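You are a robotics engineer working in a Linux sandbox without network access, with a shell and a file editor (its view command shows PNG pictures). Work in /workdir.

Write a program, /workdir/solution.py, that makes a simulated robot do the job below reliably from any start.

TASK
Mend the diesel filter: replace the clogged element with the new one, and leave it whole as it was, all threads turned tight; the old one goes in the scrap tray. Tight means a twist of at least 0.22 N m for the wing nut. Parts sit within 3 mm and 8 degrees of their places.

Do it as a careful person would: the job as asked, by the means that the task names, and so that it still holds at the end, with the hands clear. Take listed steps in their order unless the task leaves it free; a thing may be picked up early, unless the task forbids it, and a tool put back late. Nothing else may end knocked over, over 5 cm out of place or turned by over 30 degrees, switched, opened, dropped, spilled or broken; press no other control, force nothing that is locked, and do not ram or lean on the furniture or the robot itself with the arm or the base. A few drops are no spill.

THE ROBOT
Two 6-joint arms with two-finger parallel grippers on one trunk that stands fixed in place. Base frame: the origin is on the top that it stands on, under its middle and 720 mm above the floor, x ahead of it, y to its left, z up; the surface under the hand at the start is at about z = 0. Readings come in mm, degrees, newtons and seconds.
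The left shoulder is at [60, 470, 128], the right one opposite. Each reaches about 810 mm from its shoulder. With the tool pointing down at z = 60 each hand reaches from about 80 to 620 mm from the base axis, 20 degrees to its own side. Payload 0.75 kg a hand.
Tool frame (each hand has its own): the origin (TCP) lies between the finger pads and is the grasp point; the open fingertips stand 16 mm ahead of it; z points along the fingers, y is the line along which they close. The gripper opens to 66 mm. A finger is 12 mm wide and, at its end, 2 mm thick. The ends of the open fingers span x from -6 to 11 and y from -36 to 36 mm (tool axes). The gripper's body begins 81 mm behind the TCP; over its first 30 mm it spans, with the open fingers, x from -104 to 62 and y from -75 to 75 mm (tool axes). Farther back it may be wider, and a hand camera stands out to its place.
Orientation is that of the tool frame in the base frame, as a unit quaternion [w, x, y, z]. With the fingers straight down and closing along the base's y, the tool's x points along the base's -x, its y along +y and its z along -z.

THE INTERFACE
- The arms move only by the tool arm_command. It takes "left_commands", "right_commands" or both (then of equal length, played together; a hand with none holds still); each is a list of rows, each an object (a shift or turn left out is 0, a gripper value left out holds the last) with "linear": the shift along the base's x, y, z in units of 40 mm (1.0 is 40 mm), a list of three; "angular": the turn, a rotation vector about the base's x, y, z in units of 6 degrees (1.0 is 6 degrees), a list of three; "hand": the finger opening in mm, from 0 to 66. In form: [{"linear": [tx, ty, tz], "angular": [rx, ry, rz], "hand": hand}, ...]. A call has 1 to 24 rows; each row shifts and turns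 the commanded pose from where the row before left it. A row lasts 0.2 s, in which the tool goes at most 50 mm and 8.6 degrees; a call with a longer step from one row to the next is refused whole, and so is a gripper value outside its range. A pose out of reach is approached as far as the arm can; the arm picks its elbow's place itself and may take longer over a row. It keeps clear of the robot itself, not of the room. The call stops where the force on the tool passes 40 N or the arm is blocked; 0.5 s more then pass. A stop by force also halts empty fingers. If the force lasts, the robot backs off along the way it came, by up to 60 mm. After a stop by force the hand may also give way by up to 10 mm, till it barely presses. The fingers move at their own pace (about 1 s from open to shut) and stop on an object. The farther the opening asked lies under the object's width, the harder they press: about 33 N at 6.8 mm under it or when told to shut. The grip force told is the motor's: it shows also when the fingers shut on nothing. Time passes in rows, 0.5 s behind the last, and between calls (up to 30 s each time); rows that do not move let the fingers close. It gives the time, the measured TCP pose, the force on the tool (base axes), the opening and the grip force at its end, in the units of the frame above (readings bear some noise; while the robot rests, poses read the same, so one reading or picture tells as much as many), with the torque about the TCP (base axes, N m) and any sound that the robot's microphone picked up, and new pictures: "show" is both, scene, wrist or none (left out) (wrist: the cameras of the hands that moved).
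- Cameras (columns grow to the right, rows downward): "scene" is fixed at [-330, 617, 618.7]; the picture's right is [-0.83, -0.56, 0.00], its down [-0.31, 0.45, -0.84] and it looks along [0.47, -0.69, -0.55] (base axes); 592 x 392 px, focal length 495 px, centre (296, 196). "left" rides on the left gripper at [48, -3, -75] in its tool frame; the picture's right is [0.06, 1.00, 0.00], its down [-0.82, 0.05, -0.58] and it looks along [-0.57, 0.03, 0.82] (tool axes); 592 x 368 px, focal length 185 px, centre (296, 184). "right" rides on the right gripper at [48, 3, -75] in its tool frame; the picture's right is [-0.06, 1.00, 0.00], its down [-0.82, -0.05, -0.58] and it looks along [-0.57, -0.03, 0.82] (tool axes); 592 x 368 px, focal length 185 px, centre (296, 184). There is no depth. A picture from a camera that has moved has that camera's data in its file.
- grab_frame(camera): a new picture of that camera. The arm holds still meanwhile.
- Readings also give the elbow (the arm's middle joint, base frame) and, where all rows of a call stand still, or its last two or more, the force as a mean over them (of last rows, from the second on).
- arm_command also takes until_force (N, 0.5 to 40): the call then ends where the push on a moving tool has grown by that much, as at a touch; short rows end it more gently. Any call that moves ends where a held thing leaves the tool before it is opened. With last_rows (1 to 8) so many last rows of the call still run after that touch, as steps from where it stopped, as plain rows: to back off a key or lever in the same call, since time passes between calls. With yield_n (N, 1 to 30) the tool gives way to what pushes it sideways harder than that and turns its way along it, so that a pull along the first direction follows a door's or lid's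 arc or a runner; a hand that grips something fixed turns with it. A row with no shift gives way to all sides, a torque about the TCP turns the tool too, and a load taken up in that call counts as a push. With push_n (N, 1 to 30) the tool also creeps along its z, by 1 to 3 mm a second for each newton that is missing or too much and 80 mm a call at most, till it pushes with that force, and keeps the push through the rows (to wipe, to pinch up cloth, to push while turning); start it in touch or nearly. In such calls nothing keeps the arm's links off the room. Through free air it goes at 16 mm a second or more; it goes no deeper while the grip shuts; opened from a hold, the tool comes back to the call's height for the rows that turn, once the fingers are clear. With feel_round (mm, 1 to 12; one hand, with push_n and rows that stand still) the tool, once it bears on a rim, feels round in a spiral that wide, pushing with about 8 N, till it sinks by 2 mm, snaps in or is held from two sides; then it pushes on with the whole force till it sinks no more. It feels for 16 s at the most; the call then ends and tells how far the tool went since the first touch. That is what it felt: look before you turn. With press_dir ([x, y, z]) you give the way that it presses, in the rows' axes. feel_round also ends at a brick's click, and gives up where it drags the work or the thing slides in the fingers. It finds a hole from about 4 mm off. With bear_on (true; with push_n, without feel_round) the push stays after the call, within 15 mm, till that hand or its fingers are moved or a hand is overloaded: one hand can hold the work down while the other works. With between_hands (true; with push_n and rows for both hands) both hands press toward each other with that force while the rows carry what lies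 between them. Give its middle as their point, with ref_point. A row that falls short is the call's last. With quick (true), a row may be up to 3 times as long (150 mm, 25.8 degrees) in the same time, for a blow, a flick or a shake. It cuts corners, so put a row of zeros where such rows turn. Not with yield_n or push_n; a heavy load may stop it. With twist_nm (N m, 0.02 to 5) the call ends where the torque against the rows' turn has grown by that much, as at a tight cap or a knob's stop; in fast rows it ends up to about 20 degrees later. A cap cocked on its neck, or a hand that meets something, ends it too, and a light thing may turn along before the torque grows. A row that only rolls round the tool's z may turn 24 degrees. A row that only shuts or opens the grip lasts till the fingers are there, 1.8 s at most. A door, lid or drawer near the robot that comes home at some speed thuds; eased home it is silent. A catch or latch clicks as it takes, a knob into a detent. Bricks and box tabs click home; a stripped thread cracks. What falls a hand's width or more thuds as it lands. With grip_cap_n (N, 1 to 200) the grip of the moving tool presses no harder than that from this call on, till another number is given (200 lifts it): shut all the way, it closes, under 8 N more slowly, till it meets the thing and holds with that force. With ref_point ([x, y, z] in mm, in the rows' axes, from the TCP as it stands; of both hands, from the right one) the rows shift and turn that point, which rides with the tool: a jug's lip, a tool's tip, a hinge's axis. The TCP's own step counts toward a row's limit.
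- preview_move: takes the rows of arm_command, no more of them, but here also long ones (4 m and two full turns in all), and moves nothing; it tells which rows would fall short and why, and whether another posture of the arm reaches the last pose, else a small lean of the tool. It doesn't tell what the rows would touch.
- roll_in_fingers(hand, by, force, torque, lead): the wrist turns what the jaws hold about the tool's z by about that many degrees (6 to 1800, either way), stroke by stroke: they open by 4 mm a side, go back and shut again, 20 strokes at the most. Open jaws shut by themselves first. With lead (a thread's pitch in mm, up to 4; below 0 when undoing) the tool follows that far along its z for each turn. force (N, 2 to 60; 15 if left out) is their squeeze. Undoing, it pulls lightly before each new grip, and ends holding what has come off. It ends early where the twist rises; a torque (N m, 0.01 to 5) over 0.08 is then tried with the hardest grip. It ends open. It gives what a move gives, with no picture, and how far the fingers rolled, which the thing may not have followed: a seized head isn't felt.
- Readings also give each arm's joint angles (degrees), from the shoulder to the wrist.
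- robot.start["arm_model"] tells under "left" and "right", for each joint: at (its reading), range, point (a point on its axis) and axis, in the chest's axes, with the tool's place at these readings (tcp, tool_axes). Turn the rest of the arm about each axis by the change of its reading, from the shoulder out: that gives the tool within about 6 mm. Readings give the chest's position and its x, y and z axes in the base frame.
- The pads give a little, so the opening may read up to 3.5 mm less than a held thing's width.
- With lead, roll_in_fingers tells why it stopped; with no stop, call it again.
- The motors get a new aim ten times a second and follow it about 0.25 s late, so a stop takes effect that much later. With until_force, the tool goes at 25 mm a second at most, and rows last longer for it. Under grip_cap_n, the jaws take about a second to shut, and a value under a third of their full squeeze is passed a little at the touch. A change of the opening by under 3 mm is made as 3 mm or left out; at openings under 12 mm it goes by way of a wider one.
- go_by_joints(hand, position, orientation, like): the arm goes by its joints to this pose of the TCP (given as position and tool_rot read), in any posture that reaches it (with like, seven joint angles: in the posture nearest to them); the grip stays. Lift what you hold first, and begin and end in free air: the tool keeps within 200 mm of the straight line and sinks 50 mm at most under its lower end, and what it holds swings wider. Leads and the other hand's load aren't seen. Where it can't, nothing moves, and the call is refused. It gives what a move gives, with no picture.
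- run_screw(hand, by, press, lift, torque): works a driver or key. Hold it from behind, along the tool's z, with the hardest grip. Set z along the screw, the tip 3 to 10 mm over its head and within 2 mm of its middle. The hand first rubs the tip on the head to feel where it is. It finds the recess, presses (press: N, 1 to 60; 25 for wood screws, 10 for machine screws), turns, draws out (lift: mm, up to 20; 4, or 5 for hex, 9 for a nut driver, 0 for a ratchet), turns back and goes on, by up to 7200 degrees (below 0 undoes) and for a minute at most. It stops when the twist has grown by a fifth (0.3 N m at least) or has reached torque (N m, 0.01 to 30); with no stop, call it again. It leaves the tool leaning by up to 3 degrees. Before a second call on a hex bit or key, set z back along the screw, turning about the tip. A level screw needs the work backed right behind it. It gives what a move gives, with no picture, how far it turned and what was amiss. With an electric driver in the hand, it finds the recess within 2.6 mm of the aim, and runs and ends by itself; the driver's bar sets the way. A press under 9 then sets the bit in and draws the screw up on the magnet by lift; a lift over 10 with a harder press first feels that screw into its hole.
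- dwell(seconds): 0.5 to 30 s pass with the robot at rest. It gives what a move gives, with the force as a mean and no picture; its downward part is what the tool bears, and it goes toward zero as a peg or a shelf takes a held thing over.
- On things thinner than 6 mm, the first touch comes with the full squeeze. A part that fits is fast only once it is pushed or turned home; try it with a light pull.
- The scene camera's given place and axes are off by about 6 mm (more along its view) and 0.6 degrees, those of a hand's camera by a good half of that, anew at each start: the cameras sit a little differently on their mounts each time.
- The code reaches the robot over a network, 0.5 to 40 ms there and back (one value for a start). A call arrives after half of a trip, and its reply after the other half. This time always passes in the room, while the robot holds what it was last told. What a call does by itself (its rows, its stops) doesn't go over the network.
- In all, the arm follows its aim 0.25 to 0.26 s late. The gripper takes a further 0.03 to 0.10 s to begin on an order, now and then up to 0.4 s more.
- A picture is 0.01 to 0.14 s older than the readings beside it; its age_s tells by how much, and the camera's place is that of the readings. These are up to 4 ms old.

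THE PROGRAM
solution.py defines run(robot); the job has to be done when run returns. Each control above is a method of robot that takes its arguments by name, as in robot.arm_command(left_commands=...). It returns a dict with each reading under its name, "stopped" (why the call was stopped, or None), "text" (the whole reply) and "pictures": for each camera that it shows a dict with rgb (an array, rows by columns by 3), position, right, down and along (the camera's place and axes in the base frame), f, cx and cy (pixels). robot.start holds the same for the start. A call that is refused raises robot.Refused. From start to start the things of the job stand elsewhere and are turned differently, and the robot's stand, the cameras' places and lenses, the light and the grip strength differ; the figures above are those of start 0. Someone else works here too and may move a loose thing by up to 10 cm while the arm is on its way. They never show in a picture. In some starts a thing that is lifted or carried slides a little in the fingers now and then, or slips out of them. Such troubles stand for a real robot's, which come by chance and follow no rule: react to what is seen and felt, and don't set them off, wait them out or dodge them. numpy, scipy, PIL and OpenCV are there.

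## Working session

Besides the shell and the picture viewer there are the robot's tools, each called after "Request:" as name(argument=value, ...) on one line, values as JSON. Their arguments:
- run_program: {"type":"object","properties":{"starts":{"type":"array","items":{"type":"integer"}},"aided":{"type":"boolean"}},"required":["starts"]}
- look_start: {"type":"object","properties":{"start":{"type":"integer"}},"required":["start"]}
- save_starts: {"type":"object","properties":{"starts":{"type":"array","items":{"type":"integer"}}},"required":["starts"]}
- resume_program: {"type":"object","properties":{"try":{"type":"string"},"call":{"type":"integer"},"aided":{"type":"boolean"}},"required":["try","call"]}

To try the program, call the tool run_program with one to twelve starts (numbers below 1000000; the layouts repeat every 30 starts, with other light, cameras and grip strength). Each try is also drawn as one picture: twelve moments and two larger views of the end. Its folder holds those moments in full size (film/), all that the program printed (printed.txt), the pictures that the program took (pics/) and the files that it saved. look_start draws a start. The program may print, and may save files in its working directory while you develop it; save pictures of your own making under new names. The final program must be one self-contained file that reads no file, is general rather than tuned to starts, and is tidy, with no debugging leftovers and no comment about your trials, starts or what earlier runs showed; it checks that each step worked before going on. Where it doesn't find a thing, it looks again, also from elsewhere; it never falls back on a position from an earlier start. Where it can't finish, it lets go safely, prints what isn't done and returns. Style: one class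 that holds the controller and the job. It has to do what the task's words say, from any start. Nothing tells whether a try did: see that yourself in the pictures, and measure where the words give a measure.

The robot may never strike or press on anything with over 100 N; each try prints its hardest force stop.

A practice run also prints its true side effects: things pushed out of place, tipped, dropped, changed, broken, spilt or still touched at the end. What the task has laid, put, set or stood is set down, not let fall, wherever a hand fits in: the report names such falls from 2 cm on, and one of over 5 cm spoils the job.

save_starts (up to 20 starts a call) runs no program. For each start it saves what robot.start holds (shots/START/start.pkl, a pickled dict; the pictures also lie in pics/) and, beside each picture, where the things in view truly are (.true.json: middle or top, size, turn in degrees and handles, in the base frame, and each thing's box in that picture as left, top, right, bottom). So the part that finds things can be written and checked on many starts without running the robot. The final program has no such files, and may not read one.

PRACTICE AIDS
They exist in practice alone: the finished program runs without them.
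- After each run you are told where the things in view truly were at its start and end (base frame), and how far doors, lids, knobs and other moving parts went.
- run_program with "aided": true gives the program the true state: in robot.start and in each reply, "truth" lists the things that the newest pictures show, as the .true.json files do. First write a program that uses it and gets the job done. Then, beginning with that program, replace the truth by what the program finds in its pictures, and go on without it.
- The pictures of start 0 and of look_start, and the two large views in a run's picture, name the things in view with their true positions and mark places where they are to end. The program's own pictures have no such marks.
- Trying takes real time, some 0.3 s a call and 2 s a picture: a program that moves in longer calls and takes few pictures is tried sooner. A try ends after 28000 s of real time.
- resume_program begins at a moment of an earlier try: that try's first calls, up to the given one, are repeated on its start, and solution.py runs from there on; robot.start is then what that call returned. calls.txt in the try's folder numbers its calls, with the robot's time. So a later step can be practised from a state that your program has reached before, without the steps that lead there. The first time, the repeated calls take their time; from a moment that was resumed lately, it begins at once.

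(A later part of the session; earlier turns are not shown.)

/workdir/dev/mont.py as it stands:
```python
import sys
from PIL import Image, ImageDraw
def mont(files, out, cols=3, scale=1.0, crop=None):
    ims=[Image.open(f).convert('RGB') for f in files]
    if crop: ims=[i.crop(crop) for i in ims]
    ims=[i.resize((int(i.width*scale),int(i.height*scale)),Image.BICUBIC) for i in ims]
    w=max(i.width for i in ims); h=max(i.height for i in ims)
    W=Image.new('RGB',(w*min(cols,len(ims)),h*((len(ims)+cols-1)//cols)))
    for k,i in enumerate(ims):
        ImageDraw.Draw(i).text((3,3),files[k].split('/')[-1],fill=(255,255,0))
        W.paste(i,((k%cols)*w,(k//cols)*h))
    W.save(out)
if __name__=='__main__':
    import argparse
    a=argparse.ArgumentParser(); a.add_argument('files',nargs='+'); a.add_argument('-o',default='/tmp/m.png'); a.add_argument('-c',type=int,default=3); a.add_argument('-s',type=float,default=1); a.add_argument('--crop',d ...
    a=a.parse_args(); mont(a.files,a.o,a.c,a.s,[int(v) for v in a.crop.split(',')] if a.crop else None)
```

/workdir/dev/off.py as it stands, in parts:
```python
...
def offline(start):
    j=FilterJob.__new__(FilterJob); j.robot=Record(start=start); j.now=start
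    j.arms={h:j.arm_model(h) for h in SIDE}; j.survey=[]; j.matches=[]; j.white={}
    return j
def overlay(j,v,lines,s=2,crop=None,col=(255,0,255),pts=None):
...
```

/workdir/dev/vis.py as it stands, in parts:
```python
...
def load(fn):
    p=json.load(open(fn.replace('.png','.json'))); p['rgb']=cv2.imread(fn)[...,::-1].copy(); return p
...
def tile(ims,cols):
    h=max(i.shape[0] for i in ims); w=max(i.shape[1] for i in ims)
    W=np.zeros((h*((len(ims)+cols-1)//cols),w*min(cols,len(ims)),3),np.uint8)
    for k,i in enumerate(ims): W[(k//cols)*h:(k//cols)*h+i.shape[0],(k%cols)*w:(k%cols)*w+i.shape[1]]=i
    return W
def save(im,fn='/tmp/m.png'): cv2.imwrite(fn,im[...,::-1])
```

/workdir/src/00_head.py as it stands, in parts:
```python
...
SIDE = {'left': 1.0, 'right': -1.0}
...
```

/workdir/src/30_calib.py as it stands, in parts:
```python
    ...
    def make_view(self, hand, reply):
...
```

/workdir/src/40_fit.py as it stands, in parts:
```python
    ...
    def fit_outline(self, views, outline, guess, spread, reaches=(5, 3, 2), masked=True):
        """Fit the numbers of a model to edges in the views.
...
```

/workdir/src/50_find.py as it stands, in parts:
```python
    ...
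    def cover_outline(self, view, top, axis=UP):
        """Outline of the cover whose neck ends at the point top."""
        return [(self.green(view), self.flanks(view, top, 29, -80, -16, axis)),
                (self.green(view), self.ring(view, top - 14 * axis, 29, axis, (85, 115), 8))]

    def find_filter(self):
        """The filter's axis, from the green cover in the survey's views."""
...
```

```bash
cd /workdir; cat runs/009_start0/out.txt; tail -1 runs/009_start0/calls.txt; cd runs/009_start0/pics;  python3 /workdir/dev/mont.py $(ls *t.png | grep -v ^000) -c 4 -s 0.7
```

```text
calib 0.2181017826073544
[-0.33 -0.39  0.24  0.46 -1.34  1.7  -2.25  1.24  0.18 -0.02 -0.08 -0.06] [ 0.15 -0.22 -0.22  0.56 -2.11  0.91 -2.21  0.93 -1.77  0.43  0.06  0.08] {'left': array([135.04, 119.77, 102.16]), 'right': array([127.72, 116.2 , 101.04])}
filter [158.36  60.55]
calib 0.21942794485078415
[-0.32 -0.39  0.24  0.49 -1.35  1.7  -2.31  1.23  0.22 -0.02 -0.08 -0.05] [ 0.16 -0.25 -0.2   0.58 -2.09  0.91 -2.27  0.88 -1.71  0.43  0.06  0.09] {'left': array([135.04, 119.77, 102.16]), 'right': array([127.72, 116.2 , 101.04])}
filter [158.15  60.39]
(np.float64(-85.28777189987896), np.float32(0.37981954))
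53 63.2 s grab_frame
```

View /tmp/m.png

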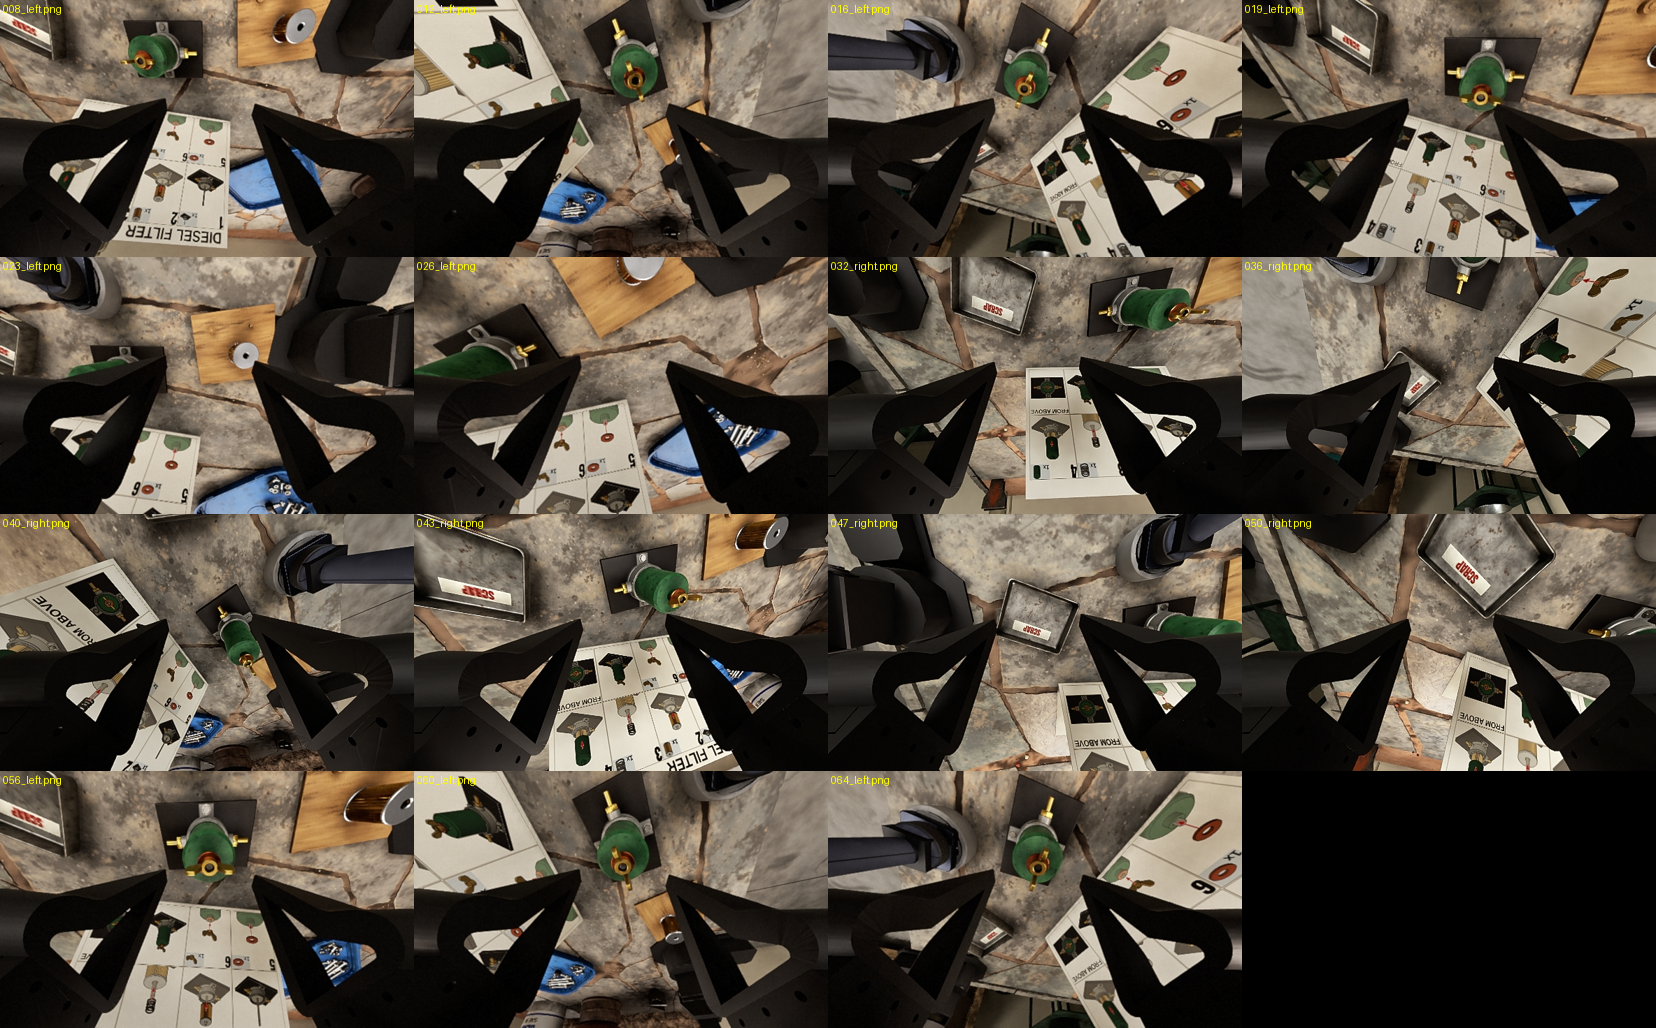

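```bash
cd /workdir; cat > /tmp/t.py <<'EOF'
exec(open('/workdir/dev/off.py').read())
ims=[]
for run in ('004_start0','004_start6','004_start10'):
    log=pickle.load(open(f'/workdir/runs/{run}/log.pkl','rb'))
    L=[(t,o) for t,o in log if t in SIDE]
    j=offline(log[0][1]); E=pickle.load(open(f'/workdir/runs/{run}/err.pkl','rb'))
    for h in SIDE: j.arms[h].errors=E[h]; j.white[h]=np.array([130,118,102.])
    V=[j.make_view(*l) for l in L]; j.survey=V[::3]
    c=j.find_filter(); print(run,c,log[0][1]['truth'][0]['centre'])
    for k in (1,3,7,11,16,20,23,27,31):
        print('  ',k,[j.fit_outline([V[k+o]],lambda v,p:j.cover_outline(v,np.r_[p,134]),c,[5,5])[0]-c for o in (0,39)])
    for k in (3,6,42,45):
        v=V[k]; w=v.width/2
        Ls=[np.array([[-6,s*w,16],[6,s*w,16],[6,s*w,0],[-6,s*w,0],[-6,s*w,16]])@v.tool_rot.T+v.tcp for s in (-1,1)]
        ims.append(overlay(j,v,Ls,3,(v.tcp+v.tool_rot[:,2]*10,75))[130:330])
save(tile(ims,4))
EOF
python3 /tmp/t.py
```

```text
004_start0 [159.64  61.68] [153.0, 61.0, 72.0]
   1 [array([ 0.42, -0.06]), array([-0.24, -0.7 ])]
   3 [array([ 0.3 , -0.09]), array([ 0.14, -0.13])]
   7 [array([-0.9, -1.4]), array([-0.91, -0.36])]
   11 [array([ 0.48, -0.51]), array([-1.05, -0.24])]
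   16 [array([-0.69,  0.27]), array([-0.81,  0.46])]
   20 [array([-0.18, -1.2 ]), array([-1.28, -0.06])]
   23 [array([-1.27, -0.49]), array([-2.22, -0.13])]
   27 [array([ 0.51, -0.06]), array([-0.23,  0.08])]
   31 [array([-2.05,  2.03]), array([-1.98, -1.7 ])]
004_start6 [144.88 -24.54] [152.0, -21.0, 72.0]
   1 [array([0.32, 1.21]), array([-1.06,  0.47])]
   3 [array([0.67, 0.15]), array([-0.06, -0.5 ])]
   7 [array([0.52, 0.34]), array([-9.35, -0.91])]
   11 [array([ 0.81, -0.19]), array([0.46, 0.23])]
   16 [array([0.18, 0.53]), array([-0.44, -0.59])]
   20 [array([0.81, 0.83]), array([0.07, 1.66])]
   23 [array([0.29, 0.86]), array([1.63, 1.25])]
   27 [array([0.73, 0.4 ]), array([-1.21,  0.03])]
   31 [array([-0.26,  1.99]), array([0.63, 0.93])]
004_start10 [229.7  -33.42] [231.0, -34.0, 72.0]
   1 [array([ 0.4 , -0.97]), array([-0.37, -0.53])]
   3 [array([0.03, 0.36]), array([ 0.41, -0.25])]
   7 [array([-1.56, -0.34]), array([-4.12, -1.5 ])]
   11 [array([ 0.18, -0.3 ]), array([ 0.24, -1.29])]
   16 [array([-0.58,  1.4 ]), array([-0.68,  1.34])]
   20 [array([-0.91, -0.63]), array([-0.72, -1.97])]
   23 [array([-1.09, -1.91]), array([-4.78, -4.98])]
   27 [array([0.65, 0.06]), array([0.56, 0.11])]
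   31 [array([-2.12,  2.18]), array([-0.39, -0.08])]
```

View /tmp/m.png

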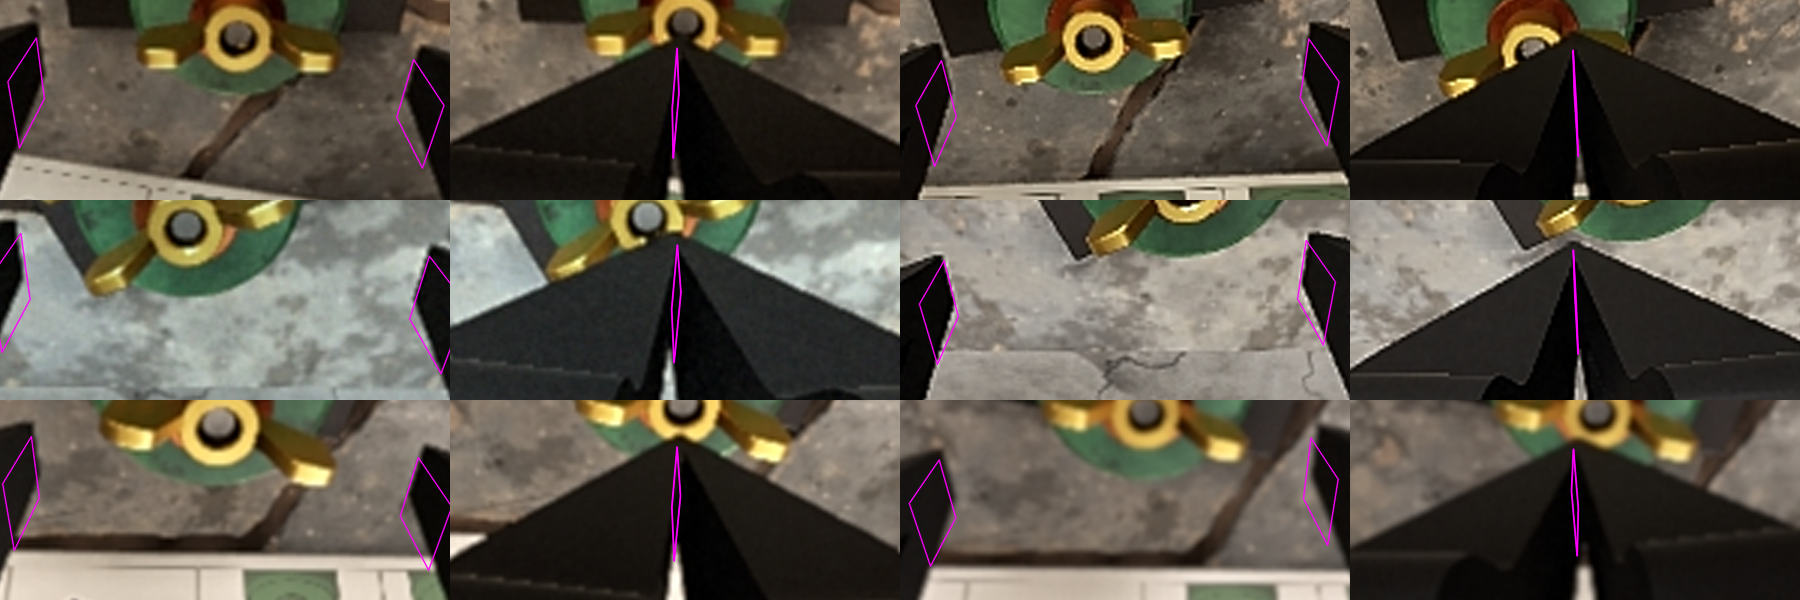

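```bash
cd /workdir && ls && ls src dev runs && cat src/00_head.py src/05_init.py src/10_kin.py src/20_motion.py
```

```text
__pycache__
dev
pics
runs
shots
solution.py
src
start0
dev:
ba1.py
ba2.py
ba3.py
base.py
dbg.py
e1.py
e2.py
e3.py
e4.py
e5.py
e6.py
kin.py
kinc.py
mk.sh
mont.py
off.py
vis.py

runs:
003_start0
004_start0
004_start10
004_start6
005_start10
005_start6
006_start6
007_start6
008_start12
009_start0

src:
00_head.py
05_init.py
10_kin.py
20_motion.py
30_calib.py
40_fit.py
50_find.py
60_job.py
"""Mend the diesel filter: strip it, scrap the clogged element, fit the new one and close it again.

Lengths are in mm and angles in degrees. Poses are true ones in the base frame: the readings are
corrected by joint offsets and camera mounts that are measured from pictures of the table top.
"""
from types import SimpleNamespace as Record

import cv2
import numpy as np
from scipy.optimize import least_squares
from scipy.spatial.transform import Rotation

DOWN = np.diag([-1.0, 1.0, -1.0])
UP = np.array([0.0, 0.0, 1.0])
SIDE = {'left': 1.0, 'right': -1.0}


def turn(axis, degrees):
    return Rotation.from_euler(axis, degrees, degrees=True).as_matrix()


def from_vector(degrees):
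    return Rotation.from_rotvec(np.radians(degrees)).as_matrix()


def to_vector(matrix):
    return np.degrees(Rotation.from_matrix(matrix).as_rotvec())


def nearest_rotation(matrix):
    u, _, v = np.linalg.svd(np.asarray(matrix, float))
    return u @ v


def wrap(degrees, period=360.0):
    return (degrees + period / 2) % period - period / 2


def skew(v):
    out = np.zeros(v.shape[:-1] + (3, 3))
    out[..., 2, 1], out[..., 0, 2], out[..., 1, 0] = v[..., 0], v[..., 1], v[..., 2]
    return out - np.swapaxes(out, -1, -2)


class Trouble(Exception):
    """A step could not be done."""


class FilterJob:
    """The controller of both arms and the job that it does."""

    def __init__(self, robot):
        self.robot, self.now = robot, robot.start
        self.arms = {hand: self.arm_model(hand) for hand in SIDE}
        self.survey, self.matches, self.white = [], [], {}

    # ------------------------------------------------------------------ kinematics

    def arm_model(self, hand):
        """Joint axes of an arm, with its still unknown joint offsets and camera mount error."""
        model = self.robot.start['arm_model'][hand]
        chest = np.array(self.robot.start['chest position'], float)
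        used = [j for j, axis in enumerate(model['axis']) if np.any(axis)]
        axes = np.array(model['axis'], float)[used]
        return Record(used=used, axes=axes / np.linalg.norm(axes, axis=1, keepdims=True),
                      points=np.array(model['point'], float)[used] + chest,
                      at=np.array(model['at'], float)[used], limits=np.array(model['range'], float)[used],
                      tcp=np.array(model['tcp'], float) + chest,
                      rot=nearest_rotation(np.array(model['tool_axes']).T),
                      errors=np.zeros(12), play=np.zeros(6))

    def forward(self, hand, joints):
        """Tool position, tool axes and Jacobian (mm and degrees per degree) at these joint angles."""
        arm = self.arms[hand]
        rot, shift, points, axes = np.eye(3), np.zeros(3), [], []
        steps = from_vector(arm.axes * (joints - arm.at)[:, None])
        for axis, point, step in zip(arm.axes, arm.points, steps):
            points.append(rot @ point + shift)
            axes.append(rot @ axis)
            shift = shift + rot @ (point - step @ point)
            rot = rot @ step
        tcp, axes = rot @ arm.tcp + shift, np.array(axes)
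        return tcp, rot @ arm.rot, np.vstack([np.radians(np.cross(axes, tcp - np.array(points))).T, axes.T])

    def inverse(self, hand, position, rot, joints):
        """Joint angles near the given ones that reach a pose, or None."""
        joints = np.array(joints, float)
        for _ in range(60):
            tcp, axes, jacobian = self.forward(hand, joints)
            miss = np.r_[position - tcp, to_vector(rot @ axes.T)]
            if np.abs(miss).max() < 1e-3:
                return joints
            step = np.linalg.solve(jacobian.T @ jacobian + 1e-4 * np.eye(6), jacobian.T @ miss)
            joints += step / max(1.0, np.abs(step).max() / 12)
            joints[2] = max(joints[2], self.arms[hand].limits[2, 0])
        return None

    def read_pose(self, hand, reply):
        w, x, y, z = reply[hand + '_tool_rot']
        return np.array(reply[hand + '_position'], float), Rotation.from_quat([x, y, z, w]).as_matrix()

    def read_joints(self, hand, reply):
        return np.array(reply[hand + '_joint angles'], float)[self.arms[hand].used]

    def to_true(self, hand, joints, position, rot):
        """Where a frame that rides on the tool truly is, given where it is read."""
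        read, read_rot, _ = self.forward(hand, joints)
        true, true_rot, _ = self.forward(hand, joints + self.arms[hand].errors[:6])
        change = true_rot @ read_rot.T
        return true + change @ (position - read), change @ rot

    def pose(self, hand):
        """True pose of the tool at the last reading."""
        return self.to_true(hand, self.read_joints(hand, self.now), *self.read_pose(hand, self.now))

    # ------------------------------------------------------------------ motion

    PLAY = np.array([0.16, 0.55, 0.35, 0.2, 0.15, 0.13])

    def fine_joints(self, hand):
        """Joint angles as read, sharpened by the finer reading of the tool's pose."""
        joints = self.read_joints(hand, self.now)
        position, rot = self.read_pose(hand, self.now)
        tcp, axes, jacobian = self.forward(hand, joints)
        miss = np.r_[position - tcp, to_vector(rot @ axes.T)]
        return joints + np.linalg.solve(jacobian.T @ jacobian + np.eye(6), jacobian.T @ miss)

    def command(self, hand, rows, **options):
        """Play rows on one arm, in as many calls as they need; ends at the first stop."""
        for first in range(0, len(rows), 24):
            extra = options if first + 24 >= len(rows) else {k: v for k, v in options.items() if k != 'show'}
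            self.now = self.robot.arm_command(**{hand + '_commands': rows[first:first + 24]}, **extra)
            if self.now['stopped']:
                break
        return self.now['stopped']

    def follow(self, hand, path, rest=0, opening=None, lead=1.0, **options):
        """Take the arm through true joint angles, leading each joint by its friction."""
        arm = self.arms[hand]
        start = joints = self.fine_joints(hand)
        play, way = arm.play.copy(), np.zeros(6)
        position, rot, _ = self.forward(hand, joints + play)
        rows = []
        for true in path:
            step = true - arm.errors[:6] - joints
            joints = joints + step
            way = np.where(np.abs(step) > 0.02, np.sign(step), way)
            pull = np.clip(np.abs(step) / 0.06, 0, 1) * lead
            play += pull * (np.sign(step) * self.PLAY - play) * (np.sign(step) * play < self.PLAY)
            after, after_rot, _ = self.forward(hand, joints + play)
            rows.append({'linear': list((after - position) / 40), 'angular': list(to_vector(after_rot @ rot.T) / 6)})
            position, rot = after, after_rot
        rows += [{'linear': [0, 0, 0]} for _ in range(rest)]
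        if opening is not None:
            rows[0]['hand'] = float(opening)
        stopped = self.command(hand, rows, **options)
        reached = self.fine_joints(hand)
        slid = (reached - start) * way > 0.1
        arm.play = np.where(slid, way * self.PLAY, np.clip(joints + play - reached, -2 * self.PLAY, 2 * self.PLAY))
        if stopped:
            arm.play = np.zeros(6)
        return stopped

    def line(self, hand, position, rot, step=30.0, angle=7.0):
        """True joint angles along the straight line from where the tool is to a pose."""
        start, start_rot = self.pose(hand)
        swing = to_vector(rot @ start_rot.T)
        count = int(np.ceil(max(np.linalg.norm(position - start) / step, np.linalg.norm(swing) / angle, 1e-6)))
        joints, path = self.fine_joints(hand) + self.arms[hand].errors[:6], []
        for part in np.arange(1, count + 1) / count:
            joints = self.inverse(hand, start + part * (position - start), from_vector(part * swing) @ start_rot, joints)
            if joints is None:
                raise Trouble('the %s hand cannot reach %s' % (hand, np.round(position)))
            path.append(joints)
        return path

    def move(self, hand, position, rot=None, step=30.0, **options):
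        rot = self.pose(hand)[1] if rot is None else rot
        return self.follow(hand, self.line(hand, np.asarray(position, float), rot, step), **options)

    def look(self, hand):
        """A fresh view from a hand's camera, once the arm has come to rest."""
        self.command(hand, [{'linear': [0, 0, 0]}])
        picture = self.robot.grab_frame(camera=hand)
        return self.make_view(hand, {**self.now, **picture})
```

```bash
cd /workdir && cat src/30_calib.py src/40_fit.py src/50_find.py src/60_job.py
```

```text
    # ------------------------------------------------------------------ pictures and calibration

    def make_view(self, hand, reply):
        picture = reply['pictures'][hand]
        view = Record(hand=hand, rgb=np.asarray(picture['rgb'], np.uint8), f=float(picture['f']),
                      centre=np.array([picture['cx'], picture['cy']], float) - 0.5,
                      read_position=np.array(picture['position'], float),
                      read_rot=nearest_rotation(np.array([picture[k] for k in ('right', 'down', 'along')]).T),
                      joints=self.read_joints(hand, reply), read_tool=self.read_pose(hand, reply),
                      width=float(reply[hand + '_gripper_width']), features=None)
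        self.place_view(view)
        return view

    def place_view(self, view):
        """Give a view its true camera and tool poses by the present calibration."""
        errors = self.arms[view.hand].errors
        position, rot = self.to_true(view.hand, view.joints, view.read_position, view.read_rot)
        view.position, view.rot = position + rot @ errors[6:9], rot @ from_vector(errors[9:])
        view.tcp, view.tool_rot = self.to_true(view.hand, view.joints, *view.read_tool)

    @staticmethod
    def project(view, points):
        local = (np.asarray(points, float) - view.position) @ view.rot
        return view.f * local[..., :2] / np.maximum(local[..., 2:], 1e-3) + view.centre

    @staticmethod
    def rays(view, pixels):
        flat = (np.asarray(pixels, float) - view.centre) / view.f
        return np.concatenate([flat, np.ones(flat.shape[:-1] + (1,))], -1) @ view.rot.T

    def on_level(self, view, pixels, z):
        rays = self.rays(view, pixels)
        return view.position + rays * ((z - view.position[2]) / rays[..., 2:])

    @staticmethod
    def plan_to_picture(view, corner, scale, z):
        """Homography from a plan (columns along x, rows along y, at height z) to the picture."""
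        lens = np.array([[view.f, 0, view.centre[0]], [0, view.f, view.centre[1]], [0, 0, 1]])
        origin = np.array([corner[0], corner[1], z]) - view.position
        return lens @ view.rot.T @ np.column_stack([[scale, 0, 0], [0, scale, 0], origin])

    def plan(self, view, image, corner, scale, size, z):
        """An image of the view redrawn as seen from straight above, at height z."""
        return cv2.warpPerspective(image, self.plan_to_picture(view, corner, scale, z), tuple(size),
                                   flags=cv2.INTER_LINEAR | cv2.WARP_INVERSE_MAP)

    def clear_of_fingers(self, view):
        """Mask of the picture that the hand's own fingers do not cover."""
        height, width = view.rgb.shape[:2]
        mask = np.full((height, width), 255, np.uint8)
        mask[:2], mask[:, :2], mask[:, -2:] = 0, 0, 0
        for side in (-1, 1):
            tip = view.centre[0] + side * (1.85 * view.width / 2 - 12)
            edge = view.centre[0] + side * width / 2
            outline = [(tip, 130), (tip + side * 120, 156), (edge, 156), (edge, height), (tip + side * 40, height),
                       (tip, 190)]
            cv2.fillPoly(mask, [np.array(outline, np.int32)], 0)
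        mask[height - 50:] = 0
        return mask

    def table_features(self, view):
        """Marks of the table's pattern: their pixels and their descriptors, taken from a plan view."""
        scale, size = 1.25, (520, 520)
        corner = self.on_level(view, view.centre - [0, 80], 0)[:2] - scale * np.array(size) / 2
        grey = cv2.cvtColor(view.rgb, cv2.COLOR_RGB2GRAY)
        to_picture = self.plan_to_picture(view, corner, scale, 0)
        flat = cv2.warpPerspective(grey, to_picture, size, flags=cv2.INTER_CUBIC | cv2.WARP_INVERSE_MAP)
        mask = cv2.erode(self.plan(view, self.clear_of_fingers(view), corner, scale, size, 0), np.ones((7, 7)))
        marks, descriptors = cv2.SIFT_create(1500, contrastThreshold=0.008).detectAndCompute(flat, mask)
        if len(marks) < 20:
            return None
        spots = np.array([mark.pt for mark in marks])
        return Record(xy=spots * scale + corner, pixels=cv2.perspectiveTransform(spots[None], to_picture)[0],
                      descriptors=descriptors)

    def match_views(self, a, b):
        """Pixel pairs of table marks that both views show."""
        first, second = a.features, b.features
        found = cv2.BFMatcher().knnMatch(first.descriptors, second.descriptors, k=2)
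        pairs = np.array([(m.queryIdx, m.trainIdx) for m, other in found if m.distance < 0.75 * other.distance])
        if len(pairs) >= 15:
            pairs = pairs[np.linalg.norm(first.xy[pairs[:, 0]] - second.xy[pairs[:, 1]], axis=1) < 110]
        if len(pairs) < 15:
            return None
        _, good = cv2.findHomography(first.xy[pairs[:, 0]], second.xy[pairs[:, 1]], cv2.RANSAC, 1.5)
        pairs = pairs[good[:, 0] > 0]
        return (a, b, first.pixels[pairs[:, 0]], second.pixels[pairs[:, 1]]) if len(pairs) >= 15 else None

    def add_to_survey(self, view):
        view.features = self.table_features(view)
        if view.features is not None:
            self.matches += [m for m in (self.match_views(other, view) for other in self.survey) if m]
            self.survey.append(view)

    def view_jacobian(self, view):
        """How the camera's position and axes (mm, radians) follow its arm's twelve errors."""
        tcp, _, jacobian = self.forward(view.hand, view.joints + self.arms[view.hand].errors[:6])
        out = np.zeros((6, 12))
        out[3:, :6] = np.radians(jacobian[3:])
        out[:3, :6] = jacobian[:3] + np.cross(out[3:, :6].T, view.position - tcp).T
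        out[:3, 6:9], out[3:, 9:] = view.rot, np.radians(view.rot)
        return out

    def transfer(self, a, b, pixels_a, pixels_b):
        """Miss in view b of table points seen in view a, and its Jacobian by both camera poses."""
        ground = self.on_level(a, pixels_a, 0)
        from_a, from_b = ground - a.position, ground - b.position
        local = from_b @ b.rot
        lens = np.zeros((len(local), 2, 3))
        lens[:, 0, 0] = lens[:, 1, 1] = b.f / local[:, 2]
        lens[:, :, 2] = -b.f * local[:, :2] / local[:, 2:] ** 2
        lens = lens @ b.rot.T
        slide = lens @ (np.eye(3) - (from_a / from_a[:, 2:])[:, :, None] * UP)
        jacobian = np.concatenate([slide, -slide @ skew(from_a), -lens, lens @ skew(from_b)], 2)
        return self.project(b, ground) - pixels_b, jacobian

    def calibrate(self):
        """Fit both arms' joint offsets and camera mounts so that all views agree on a flat table."""
        hands = list(self.arms)
        index = {id(view): i for i, view in enumerate(self.survey)}
        count = len(self.survey)
        spread = np.r_[np.tile([0.7, 0.7, 0.7, 3, 3, 3, 3, 3, 4, 0.4, 0.4, 0.4], 2),
                       np.tile([0.15] * 3 + [0.0004] * 3, count)]
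        state = np.r_[self.arms[hands[0]].errors, self.arms[hands[1]].errors, np.zeros(6 * count)]
        for round_ in range(24):
            chain = np.zeros((6 * count, len(state)))
            chain[:, 24:] = np.eye(6 * count)
            for i, view in enumerate(self.survey):
                self.place_view(view)
                own = state[24 + 6 * i:30 + 6 * i]
                view.position, view.rot = view.position + own[:3], from_vector(np.degrees(own[3:])) @ view.rot
                first = 12 * hands.index(view.hand)
                chain[6 * i:6 * i + 6, first:first + 12] = self.view_jacobian(view)
            normal, slope, misses = np.zeros((6 * count, 6 * count)), np.zeros(6 * count), []
            for a, b, pixels_a, pixels_b in self.matches:
                miss, jacobian = self.transfer(a, b, pixels_a, pixels_b)
                size = np.linalg.norm(miss, axis=1)
                weight = 1 / (1 + (size / max(0.4, 30 * 0.7 ** round_)) ** 2) / 0.5
                rows = (jacobian * weight[:, None, None]).reshape(-1, 12)
                slots = np.r_[6 * index[id(a)] + np.arange(6), 6 * index[id(b)] + np.arange(6)]
                normal[np.ix_(slots, slots)] += rows.T @ rows
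                slope[slots] += rows.T @ (miss * weight[:, None]).ravel()
                misses.append(size)
            state -= np.linalg.solve(chain.T @ normal @ chain + np.diag(spread ** -2),
                                     chain.T @ slope + state * spread ** -2)
            for i, hand in enumerate(hands):
                self.arms[hand].errors = state[12 * i:12 * i + 12].copy()
        for view in self.survey:
            self.place_view(view)
        return float(np.median(np.concatenate(misses)))

    # ------------------------------------------------------------------ fitting outlines

    @staticmethod
    def across(axis):
        """Two unit vectors square to an axis and to each other."""
        first = np.cross(axis, [0, 1, 0] if abs(axis[1]) < 0.9 else [1, 0, 0])
        first /= np.linalg.norm(first)
        return first, np.cross(axis, first)

    def ring(self, view, centre, radius, axis=UP, span=(0, 180), count=36):
        """Points of a circle and points just outside them; span counts from the side facing the camera."""
        near = view.position - centre
        near = near - axis * (near @ axis)
        near = near / np.linalg.norm(near)
        angles = np.radians(np.linspace(span[0], span[1], count + 1)[1::2])
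        angles = np.r_[angles, -angles][:, None]
        outward = np.cos(angles) * near + np.sin(angles) * np.cross(axis, near)
        return centre + radius * outward, np.cross(axis, outward), outward

    def flanks(self, view, centre, radius, low, high, axis=UP, count=12):
        """Points of the two side outlines of a cylinder, from low to high along its axis."""
        near = view.position - centre
        near = near - axis * (near @ axis)
        angle = np.arccos(min(0.99, radius / np.linalg.norm(near))) * np.repeat([1, -1], count)[:, None]
        near = near / np.linalg.norm(near)
        outward = np.cos(angle) * near + np.sin(angle) * np.cross(axis, near)
        points = centre + radius * outward + np.tile(np.linspace(low, high, count), 2)[:, None] * axis
        return points, np.tile(axis, (2 * count, 1)), outward

    @staticmethod
    def sample(image, pixels):
        pixels = np.asarray(pixels, np.float32)
        return cv2.remap(image, pixels[..., 0], pixels[..., 1], cv2.INTER_LINEAR, borderMode=cv2.BORDER_REPLICATE)

    def find_edges(self, view, image, contour, reach, mask):
        """For each contour point the nearest strong edge across it: pixel, normal and strength.

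        A one-channel image has to fall from inside to outside; in a colour image any change counts.
        """
        points, along, outward = contour
        pixels = self.project(view, points)
        normals = (self.project(view, points + 0.1 * along) - pixels)[:, ::-1] * [1, -1]
        normals /= np.linalg.norm(normals, axis=1, keepdims=True) + 1e-12
        normals *= np.sign(np.sum(normals * (self.project(view, points + 0.1 * outward) - pixels), 1))[:, None]
        offsets = np.arange(-reach - 1, reach + 1.01, 0.25)
        lines = pixels[:, None] + offsets[:, None] * normals[:, None]
        sideways = normals[:, None, ::-1] * [0.7, -0.7]
        values = sum(self.sample(image, lines + k * sideways) for k in (-1, 0, 1)) / 3
        fall = values[:, :-6] - values[:, 6:]
        fall = np.maximum(fall, 0) if fall.ndim == 2 else np.linalg.norm(fall, axis=2)
        offsets = offsets[3:-3]
        best = np.clip(np.argmax(fall * np.exp(-0.5 * (offsets / reach) ** 2), 1), 1, len(offsets) - 2)
        rows = np.arange(len(best))
        for _ in range(3):
            best = np.clip(best + np.sign(fall[rows, best + 1] - fall[rows, best - 1]).astype(int)
                           * (np.maximum(fall[rows, best + 1], fall[rows, best - 1]) > fall[rows, best]),
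                           1, len(offsets) - 2)
        before, peak, after = fall[rows, best - 1], fall[rows, best], fall[rows, best + 1]
        shift = offsets[best] + 0.25 * np.clip(0.5 * (after - before) / (2 * peak - before - after + 1e-9), -1, 1)
        height, width = image.shape[:2]
        usable = (pixels > 2).all(1) & (pixels < [width - 3, height - 3]).all(1) & (peak >= np.maximum(before, after))
        if mask is not None:
            usable &= self.sample(mask, pixels[None])[0] > 200
        return pixels + shift[:, None] * normals, normals, peak * usable

    def fit_outline(self, views, outline, guess, spread, reaches=(5, 3, 2), masked=True):
        """Fit the numbers of a model to edges in the views.

        outline(view, numbers) lists (image, contour) pairs. Gives the numbers and the share of the
        visible contour that lies on an edge.
        """
        guess, spread = np.array(guess, float), np.array(spread, float)
        numbers, share = guess.copy(), 0.0
        for reach in reaches:
            edges = [self.find_edges(view, image, contour, reach, self.clear_of_fingers(view) if masked else None)
                     for view in views for image, contour in outline(view, numbers)]
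            targets, normals, strength = (np.concatenate(part) for part in zip(*edges))
            if np.count_nonzero(strength) < 8:
                return guess, 0.0
            weight = np.minimum(1, strength / np.percentile(strength[strength > 0], 60))

            def misses(trial):
                pixels = [self.project(view, contour[0]) for view in views for _, contour in outline(view, trial)]
                return np.sum((np.concatenate(pixels) - targets) * normals, 1)

            slopes = np.column_stack([(misses(numbers + 0.01 * step) - misses(numbers)) / 0.01
                                      for step in np.diag(spread)])
            miss, step = misses(numbers), np.zeros(len(guess))
            for scale in np.geomspace(reach, max(0.5, reach / 5), 8):
                trust = (weight / (1 + ((miss + slopes @ step) / scale) ** 2) / 0.5) ** 2
                step = -np.linalg.solve(slopes.T * trust @ slopes + np.eye(len(guess)),
                                        slopes.T * trust @ miss + (numbers - guess) / spread)
            numbers = numbers + step * spread
            seen = strength > 0
            share = float(np.mean(np.abs(miss + slopes @ step)[seen] < 1))
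            self.last_edges = targets[seen & (weight > 0.3)]
        return numbers, share

    def stack(self, views, image_of, corner, scale, size, z):
        """Mean of the views' images, each redrawn from above at height z, and how many show each spot."""
        total, count = 0, 0
        for view in views:
            seen = self.plan(view, self.clear_of_fingers(view), corner, scale, size, z) > 250
            flat = self.plan(view, image_of(view), corner, scale, size, z)
            total = total + flat * (seen if flat.ndim == 2 else seen[..., None])
            count = count + seen
        return total / np.maximum(count if np.ndim(total) == 2 else count[..., None], 1), count

    # ------------------------------------------------------------------ colours

    def colour(self, view):
        """The view's picture with the camera's colour cast taken out and the table at about 1."""
        if not hasattr(view, 'colour'):
            view.colour = view.rgb.astype(np.float32) / self.white[view.hand].astype(np.float32)
        return view.colour

    def green(self, view):
        red, green, blue = cv2.split(self.colour(view))
        return (green - np.maximum(red, blue)) / (green + 0.15)

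    def brass(self, view):
        red, green, blue = cv2.split(self.colour(view))
        return (np.minimum(red, green) - blue - np.maximum(0, green - red) * 2) / (green + 0.25)

    def copper(self, view):
        red, green, blue = cv2.split(self.colour(view))
        return (red - green) / (red + 0.25)

    def set_white(self, hand):
        """The table's colour in a hand's pictures."""
        pixels = np.concatenate([self.sample(view.rgb, view.features.pixels[None])[0]
                                 for view in self.survey if view.hand == hand]).astype(float)
        level = np.median(pixels.mean(1))
        bright = pixels[(pixels.mean(1) > 0.7 * level) & (pixels.max(1) < 250)]
        self.white[hand] = level * np.median(bright / bright.mean(1, keepdims=True), 0)

    # ------------------------------------------------------------------ finding the things

    def cover_outline(self, view, top, axis=UP):
        """Outline of the cover whose neck ends at the point top."""
        return [(self.green(view), self.flanks(view, top, 29, -80, -16, axis)),
                (self.green(view), self.ring(view, top - 14 * axis, 29, axis, (85, 115), 8))]

    def find_filter(self):
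        """The filter's axis, from the green cover in the survey's views."""
        corner, scale, size = np.array([40, -220]), 2.0, (180, 220)
        green, _ = self.stack(self.survey, lambda view: np.clip(self.green(view) * 5, 0, 1), corner, scale, size, 120)
        disc = cv2.circle(np.zeros((27, 27), np.float32), (13, 13), 13, 1, -1)
        score = cv2.filter2D(green.astype(np.float32), -1, disc / disc.sum())
        if score.max() < 0.5:
            return None
        spot = corner + scale * np.array(np.unravel_index(score.argmax(), score.shape)[::-1])
        return self.fit_outline(self.survey, lambda view, xy: self.cover_outline(view, np.r_[xy, 134]),
                                spot, [10, 10], (8, 5, 3, 2))[0]

    def wing_direction(self, views, base):
        """Heading of the wings of the nut that stands upright with its foot at base."""
        headings = np.arange(0, 180.0, 1)
        along = np.stack([np.cos(np.radians(headings)), np.sin(np.radians(headings)), 0 * headings], 1)
        spots = np.array([(side * r, z) for side in (-1, 1) for r, z in ((13, 13), (16, 16), (19, 18), (20, 20))])
        points = base + along[:, None] * spots[:, :1] + UP * spots[:, 1:]
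        score = sum(np.clip(self.sample(self.brass(view), self.project(view, points)), 0, 0.4).mean(1)
                    for view in views) / len(views)
        swing = np.sum(np.maximum(0, score - 0.7 * score.max()) * np.exp(2j * np.radians(headings)))
        return np.degrees(np.angle(swing)) / 2, score.max()

    # ------------------------------------------------------------------ the job

    def stand_by(self, hand):
        position, _ = self.pose(hand)
        if position[2] < 200:
            self.move(hand, [position[0], position[1], 200])
        self.move(hand, [240, SIDE[hand] * 300, 300], DOWN)

    def survey_table(self):
        """Look over the table with both hands and calibrate them by the pictures."""
        for hand in SIDE:
            position, _ = self.pose(hand)
            self.move(hand, [position[0], position[1], max(position[2], 300)] if abs(position[1]) > 280 else position)
            self.move(hand, [240, SIDE[hand] * 300, 300], DOWN)
        for hand, side in SIDE.items():
            for x, y, z, yaw, pitch, roll in ((170, 160, 270, 0, 0, 0), (170, 70, 215, 65, 0, 0),
                                              (170, 70, 215, -65, 0, 0), (150, 50, 215, 0, 0, -14),
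                                              (100, 240, 210, 0, 18, 0), (170, 250, 170, -20, 0, 8)):
                self.move(hand, [x, side * y, z], turn('x', side * roll) @ turn('z', side * yaw) @ turn('y', pitch) @ DOWN)
                self.add_to_survey(self.look(hand))
            self.stand_by(hand)
            self.set_white(hand)
        return self.calibrate()
```

```bash
cd /workdir && cat dev/mk.sh dev/dbg.py dev/off.py dev/mont.py dev/e6.py; cat runs/009_start0/out.txt | tail -30; tail -8 runs/009_start0/calls.txt
```

```text
#!/bin/bash
# usage: mk.sh experiment.py
cd /workdir; cat src/[0-9]*.py > solution.py; echo >> solution.py; cat "$@" >> solution.py; python3 -m py_compile solution.py
import pickle
np.set_printoptions(precision=2, suppress=True, linewidth=170)
LOG = open('out.txt', 'w')
def P(*a): print(*a, file=LOG, flush=True)
def st(j, h, tag=''):
    p, R = j.pose(h); n = j.now
    P(tag, 't', n['time_s'], p, 'z', R[:, 2], 'yaw %.1f' % np.degrees(np.arctan2(-R[1, 0], -R[0, 0])), 'F', n[h + '_force'], 'T', n[h + '_ft_torque'], 'w', n[h + '_gripper_width'], n[h + '_gripper_force'], n['stopped'] or '', [l for l in n['text'].split('\n') if 'sound' in l or 'heard' in l] or '')
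def dump(j, name='state.pkl'):
    d = {k: v for k, v in j.__dict__.items() if k not in ('robot',)}
    d['start'] = {k: v for k, v in j.robot.start.items()}
    pickle.dump(d, open(name, 'wb'))
def restore(robot, path):
    j = FilterJob(robot); d = pickle.load(open(path, 'rb')); d.pop('start'); d.pop('now'); j.__dict__.update(d); return j
def truth(j, *names):
    o = j.robot.grab_frame(camera='scene')
    for t in o.get('truth', []):
        if not names or any(n in t['name'] for n in names): P('   truth', {k: v for k, v in t.items() if k != 'box'})
import sys,glob,pickle,time; sys.path.insert(0,'/workdir/dev')
from vis import tile,save,circle
def source(parts=None):
    fs=sorted(glob.glob('/workdir/src/[0-9]*.py'))
    return ''.join(open(f).read() for f in fs)
exec(compile(source(),'src','exec'))
np.set_printoptions(precision=2, suppress=True, linewidth=170)
def offline(start):
    j=FilterJob.__new__(FilterJob); j.robot=Record(start=start); j.now=start
    j.arms={h:j.arm_model(h) for h in SIDE}; j.survey=[]; j.matches=[]; j.white={}
    return j
def overlay(j,v,lines,s=2,crop=None,col=(255,0,255),pts=None):
    im=cv2.resize(v.rgb,None,fx=s,fy=s,interpolation=cv2.INTER_CUBIC)
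    for L in lines:
        u=(j.project(v,L)+0.5)*s-0.5
        if np.abs(u).max()<1e5: cv2.polylines(im,[np.round(u*16).astype(np.int32)],False,col,1,cv2.LINE_AA,4)
    if pts is not None:
        for p in pts: cv2.circle(im,tuple(np.round(((np.array(p)+.5)*s-.5)*16).astype(int)),16,(0,255,255),-1,cv2.LINE_AA,4)
    if crop is not None:
        c,r=crop; u=((j.project(v,c)+.5)*s).astype(int); r=int(r*s)
        im=cv2.copyMakeBorder(im,r,r,r,r,cv2.BORDER_CONSTANT); u=np.clip(u,0,[im.shape[1]-2*r,im.shape[0]-2*r]); im=im[u[1]:u[1]+2*r,u[0]:u[0]+2*r]
    return im
import sys
from PIL import Image, ImageDraw
def mont(files, out, cols=3, scale=1.0, crop=None):
    ims=[Image.open(f).convert('RGB') for f in files]
    if crop: ims=[i.crop(crop) for i in ims]
    ims=[i.resize((int(i.width*scale),int(i.height*scale)),Image.BICUBIC) for i in ims]
    w=max(i.width for i in ims); h=max(i.height for i in ims)
    W=Image.new('RGB',(w*min(cols,len(ims)),h*((len(ims)+cols-1)//cols)))
    for k,i in enumerate(ims):
        ImageDraw.Draw(i).text((3,3),files[k].split('/')[-1],fill=(255,255,0))
        W.paste(i,((k%cols)*w,(k//cols)*h))
    W.save(out)
if __name__=='__main__':
    import argparse
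    a=argparse.ArgumentParser(); a.add_argument('files',nargs='+'); a.add_argument('-o',default='/tmp/m.png'); a.add_argument('-c',type=int,default=3); a.add_argument('-s',type=float,default=1); a.add_argument('--crop',default=None)
    a=a.parse_args(); mont(a.files,a.o,a.c,a.s,[int(v) for v in a.crop.split(',')] if a.crop else None)
def run(robot):
    j = FilterJob(robot)
    P('calib', j.survey_table()); P(j.arms['left'].errors, j.arms['right'].errors, j.white)
    c = j.find_filter(); P('filter', c); j.c = c
    h = 'left'; j.extra = []
    for yaw in (0, 70, -70):
        j.move(h, [c[0], c[1], 195], turn('z', yaw) @ DOWN); v = j.look(h); j.add_to_survey(v); j.extra.append(v)
    P('calib', j.calibrate()); P(j.arms['left'].errors, j.arms['right'].errors, j.white)
    j.c = j.find_filter(); P('filter', j.c)
    P(j.wing_direction(j.extra, np.r_[j.c, 137]))
    dump(j)
calib 0.2181017826073544
[-0.33 -0.39  0.24  0.46 -1.34  1.7  -2.25  1.24  0.18 -0.02 -0.08 -0.06] [ 0.15 -0.22 -0.22  0.56 -2.11  0.91 -2.21  0.93 -1.77  0.43  0.06  0.08] {'left': array([135.04, 119.77, 102.16]), 'right': array([127.72, 116.2 , 101.04])}
filter [158.36  60.55]
calib 0.21942794485078415
[-0.32 -0.39  0.24  0.49 -1.35  1.7  -2.31  1.23  0.22 -0.02 -0.08 -0.05] [ 0.16 -0.25 -0.2   0.58 -2.09  0.91 -2.27  0.88 -1.71  0.43  0.06  0.09] {'left': array([135.04, 119.77, 102.16]), 'right': array([127.72, 116.2 , 101.04])}
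filter [158.15  60.39]
(np.float64(-85.28777189987896), np.float32(0.37981954))
46 53.8 s arm_command
47 53.8 s grab_frame
48 56.7 s arm_command
49 57.5 s arm_command
50 57.5 s grab_frame
51 62.5 s arm_command
52 63.2 s arm_command
53 63.2 s grab_frame
```

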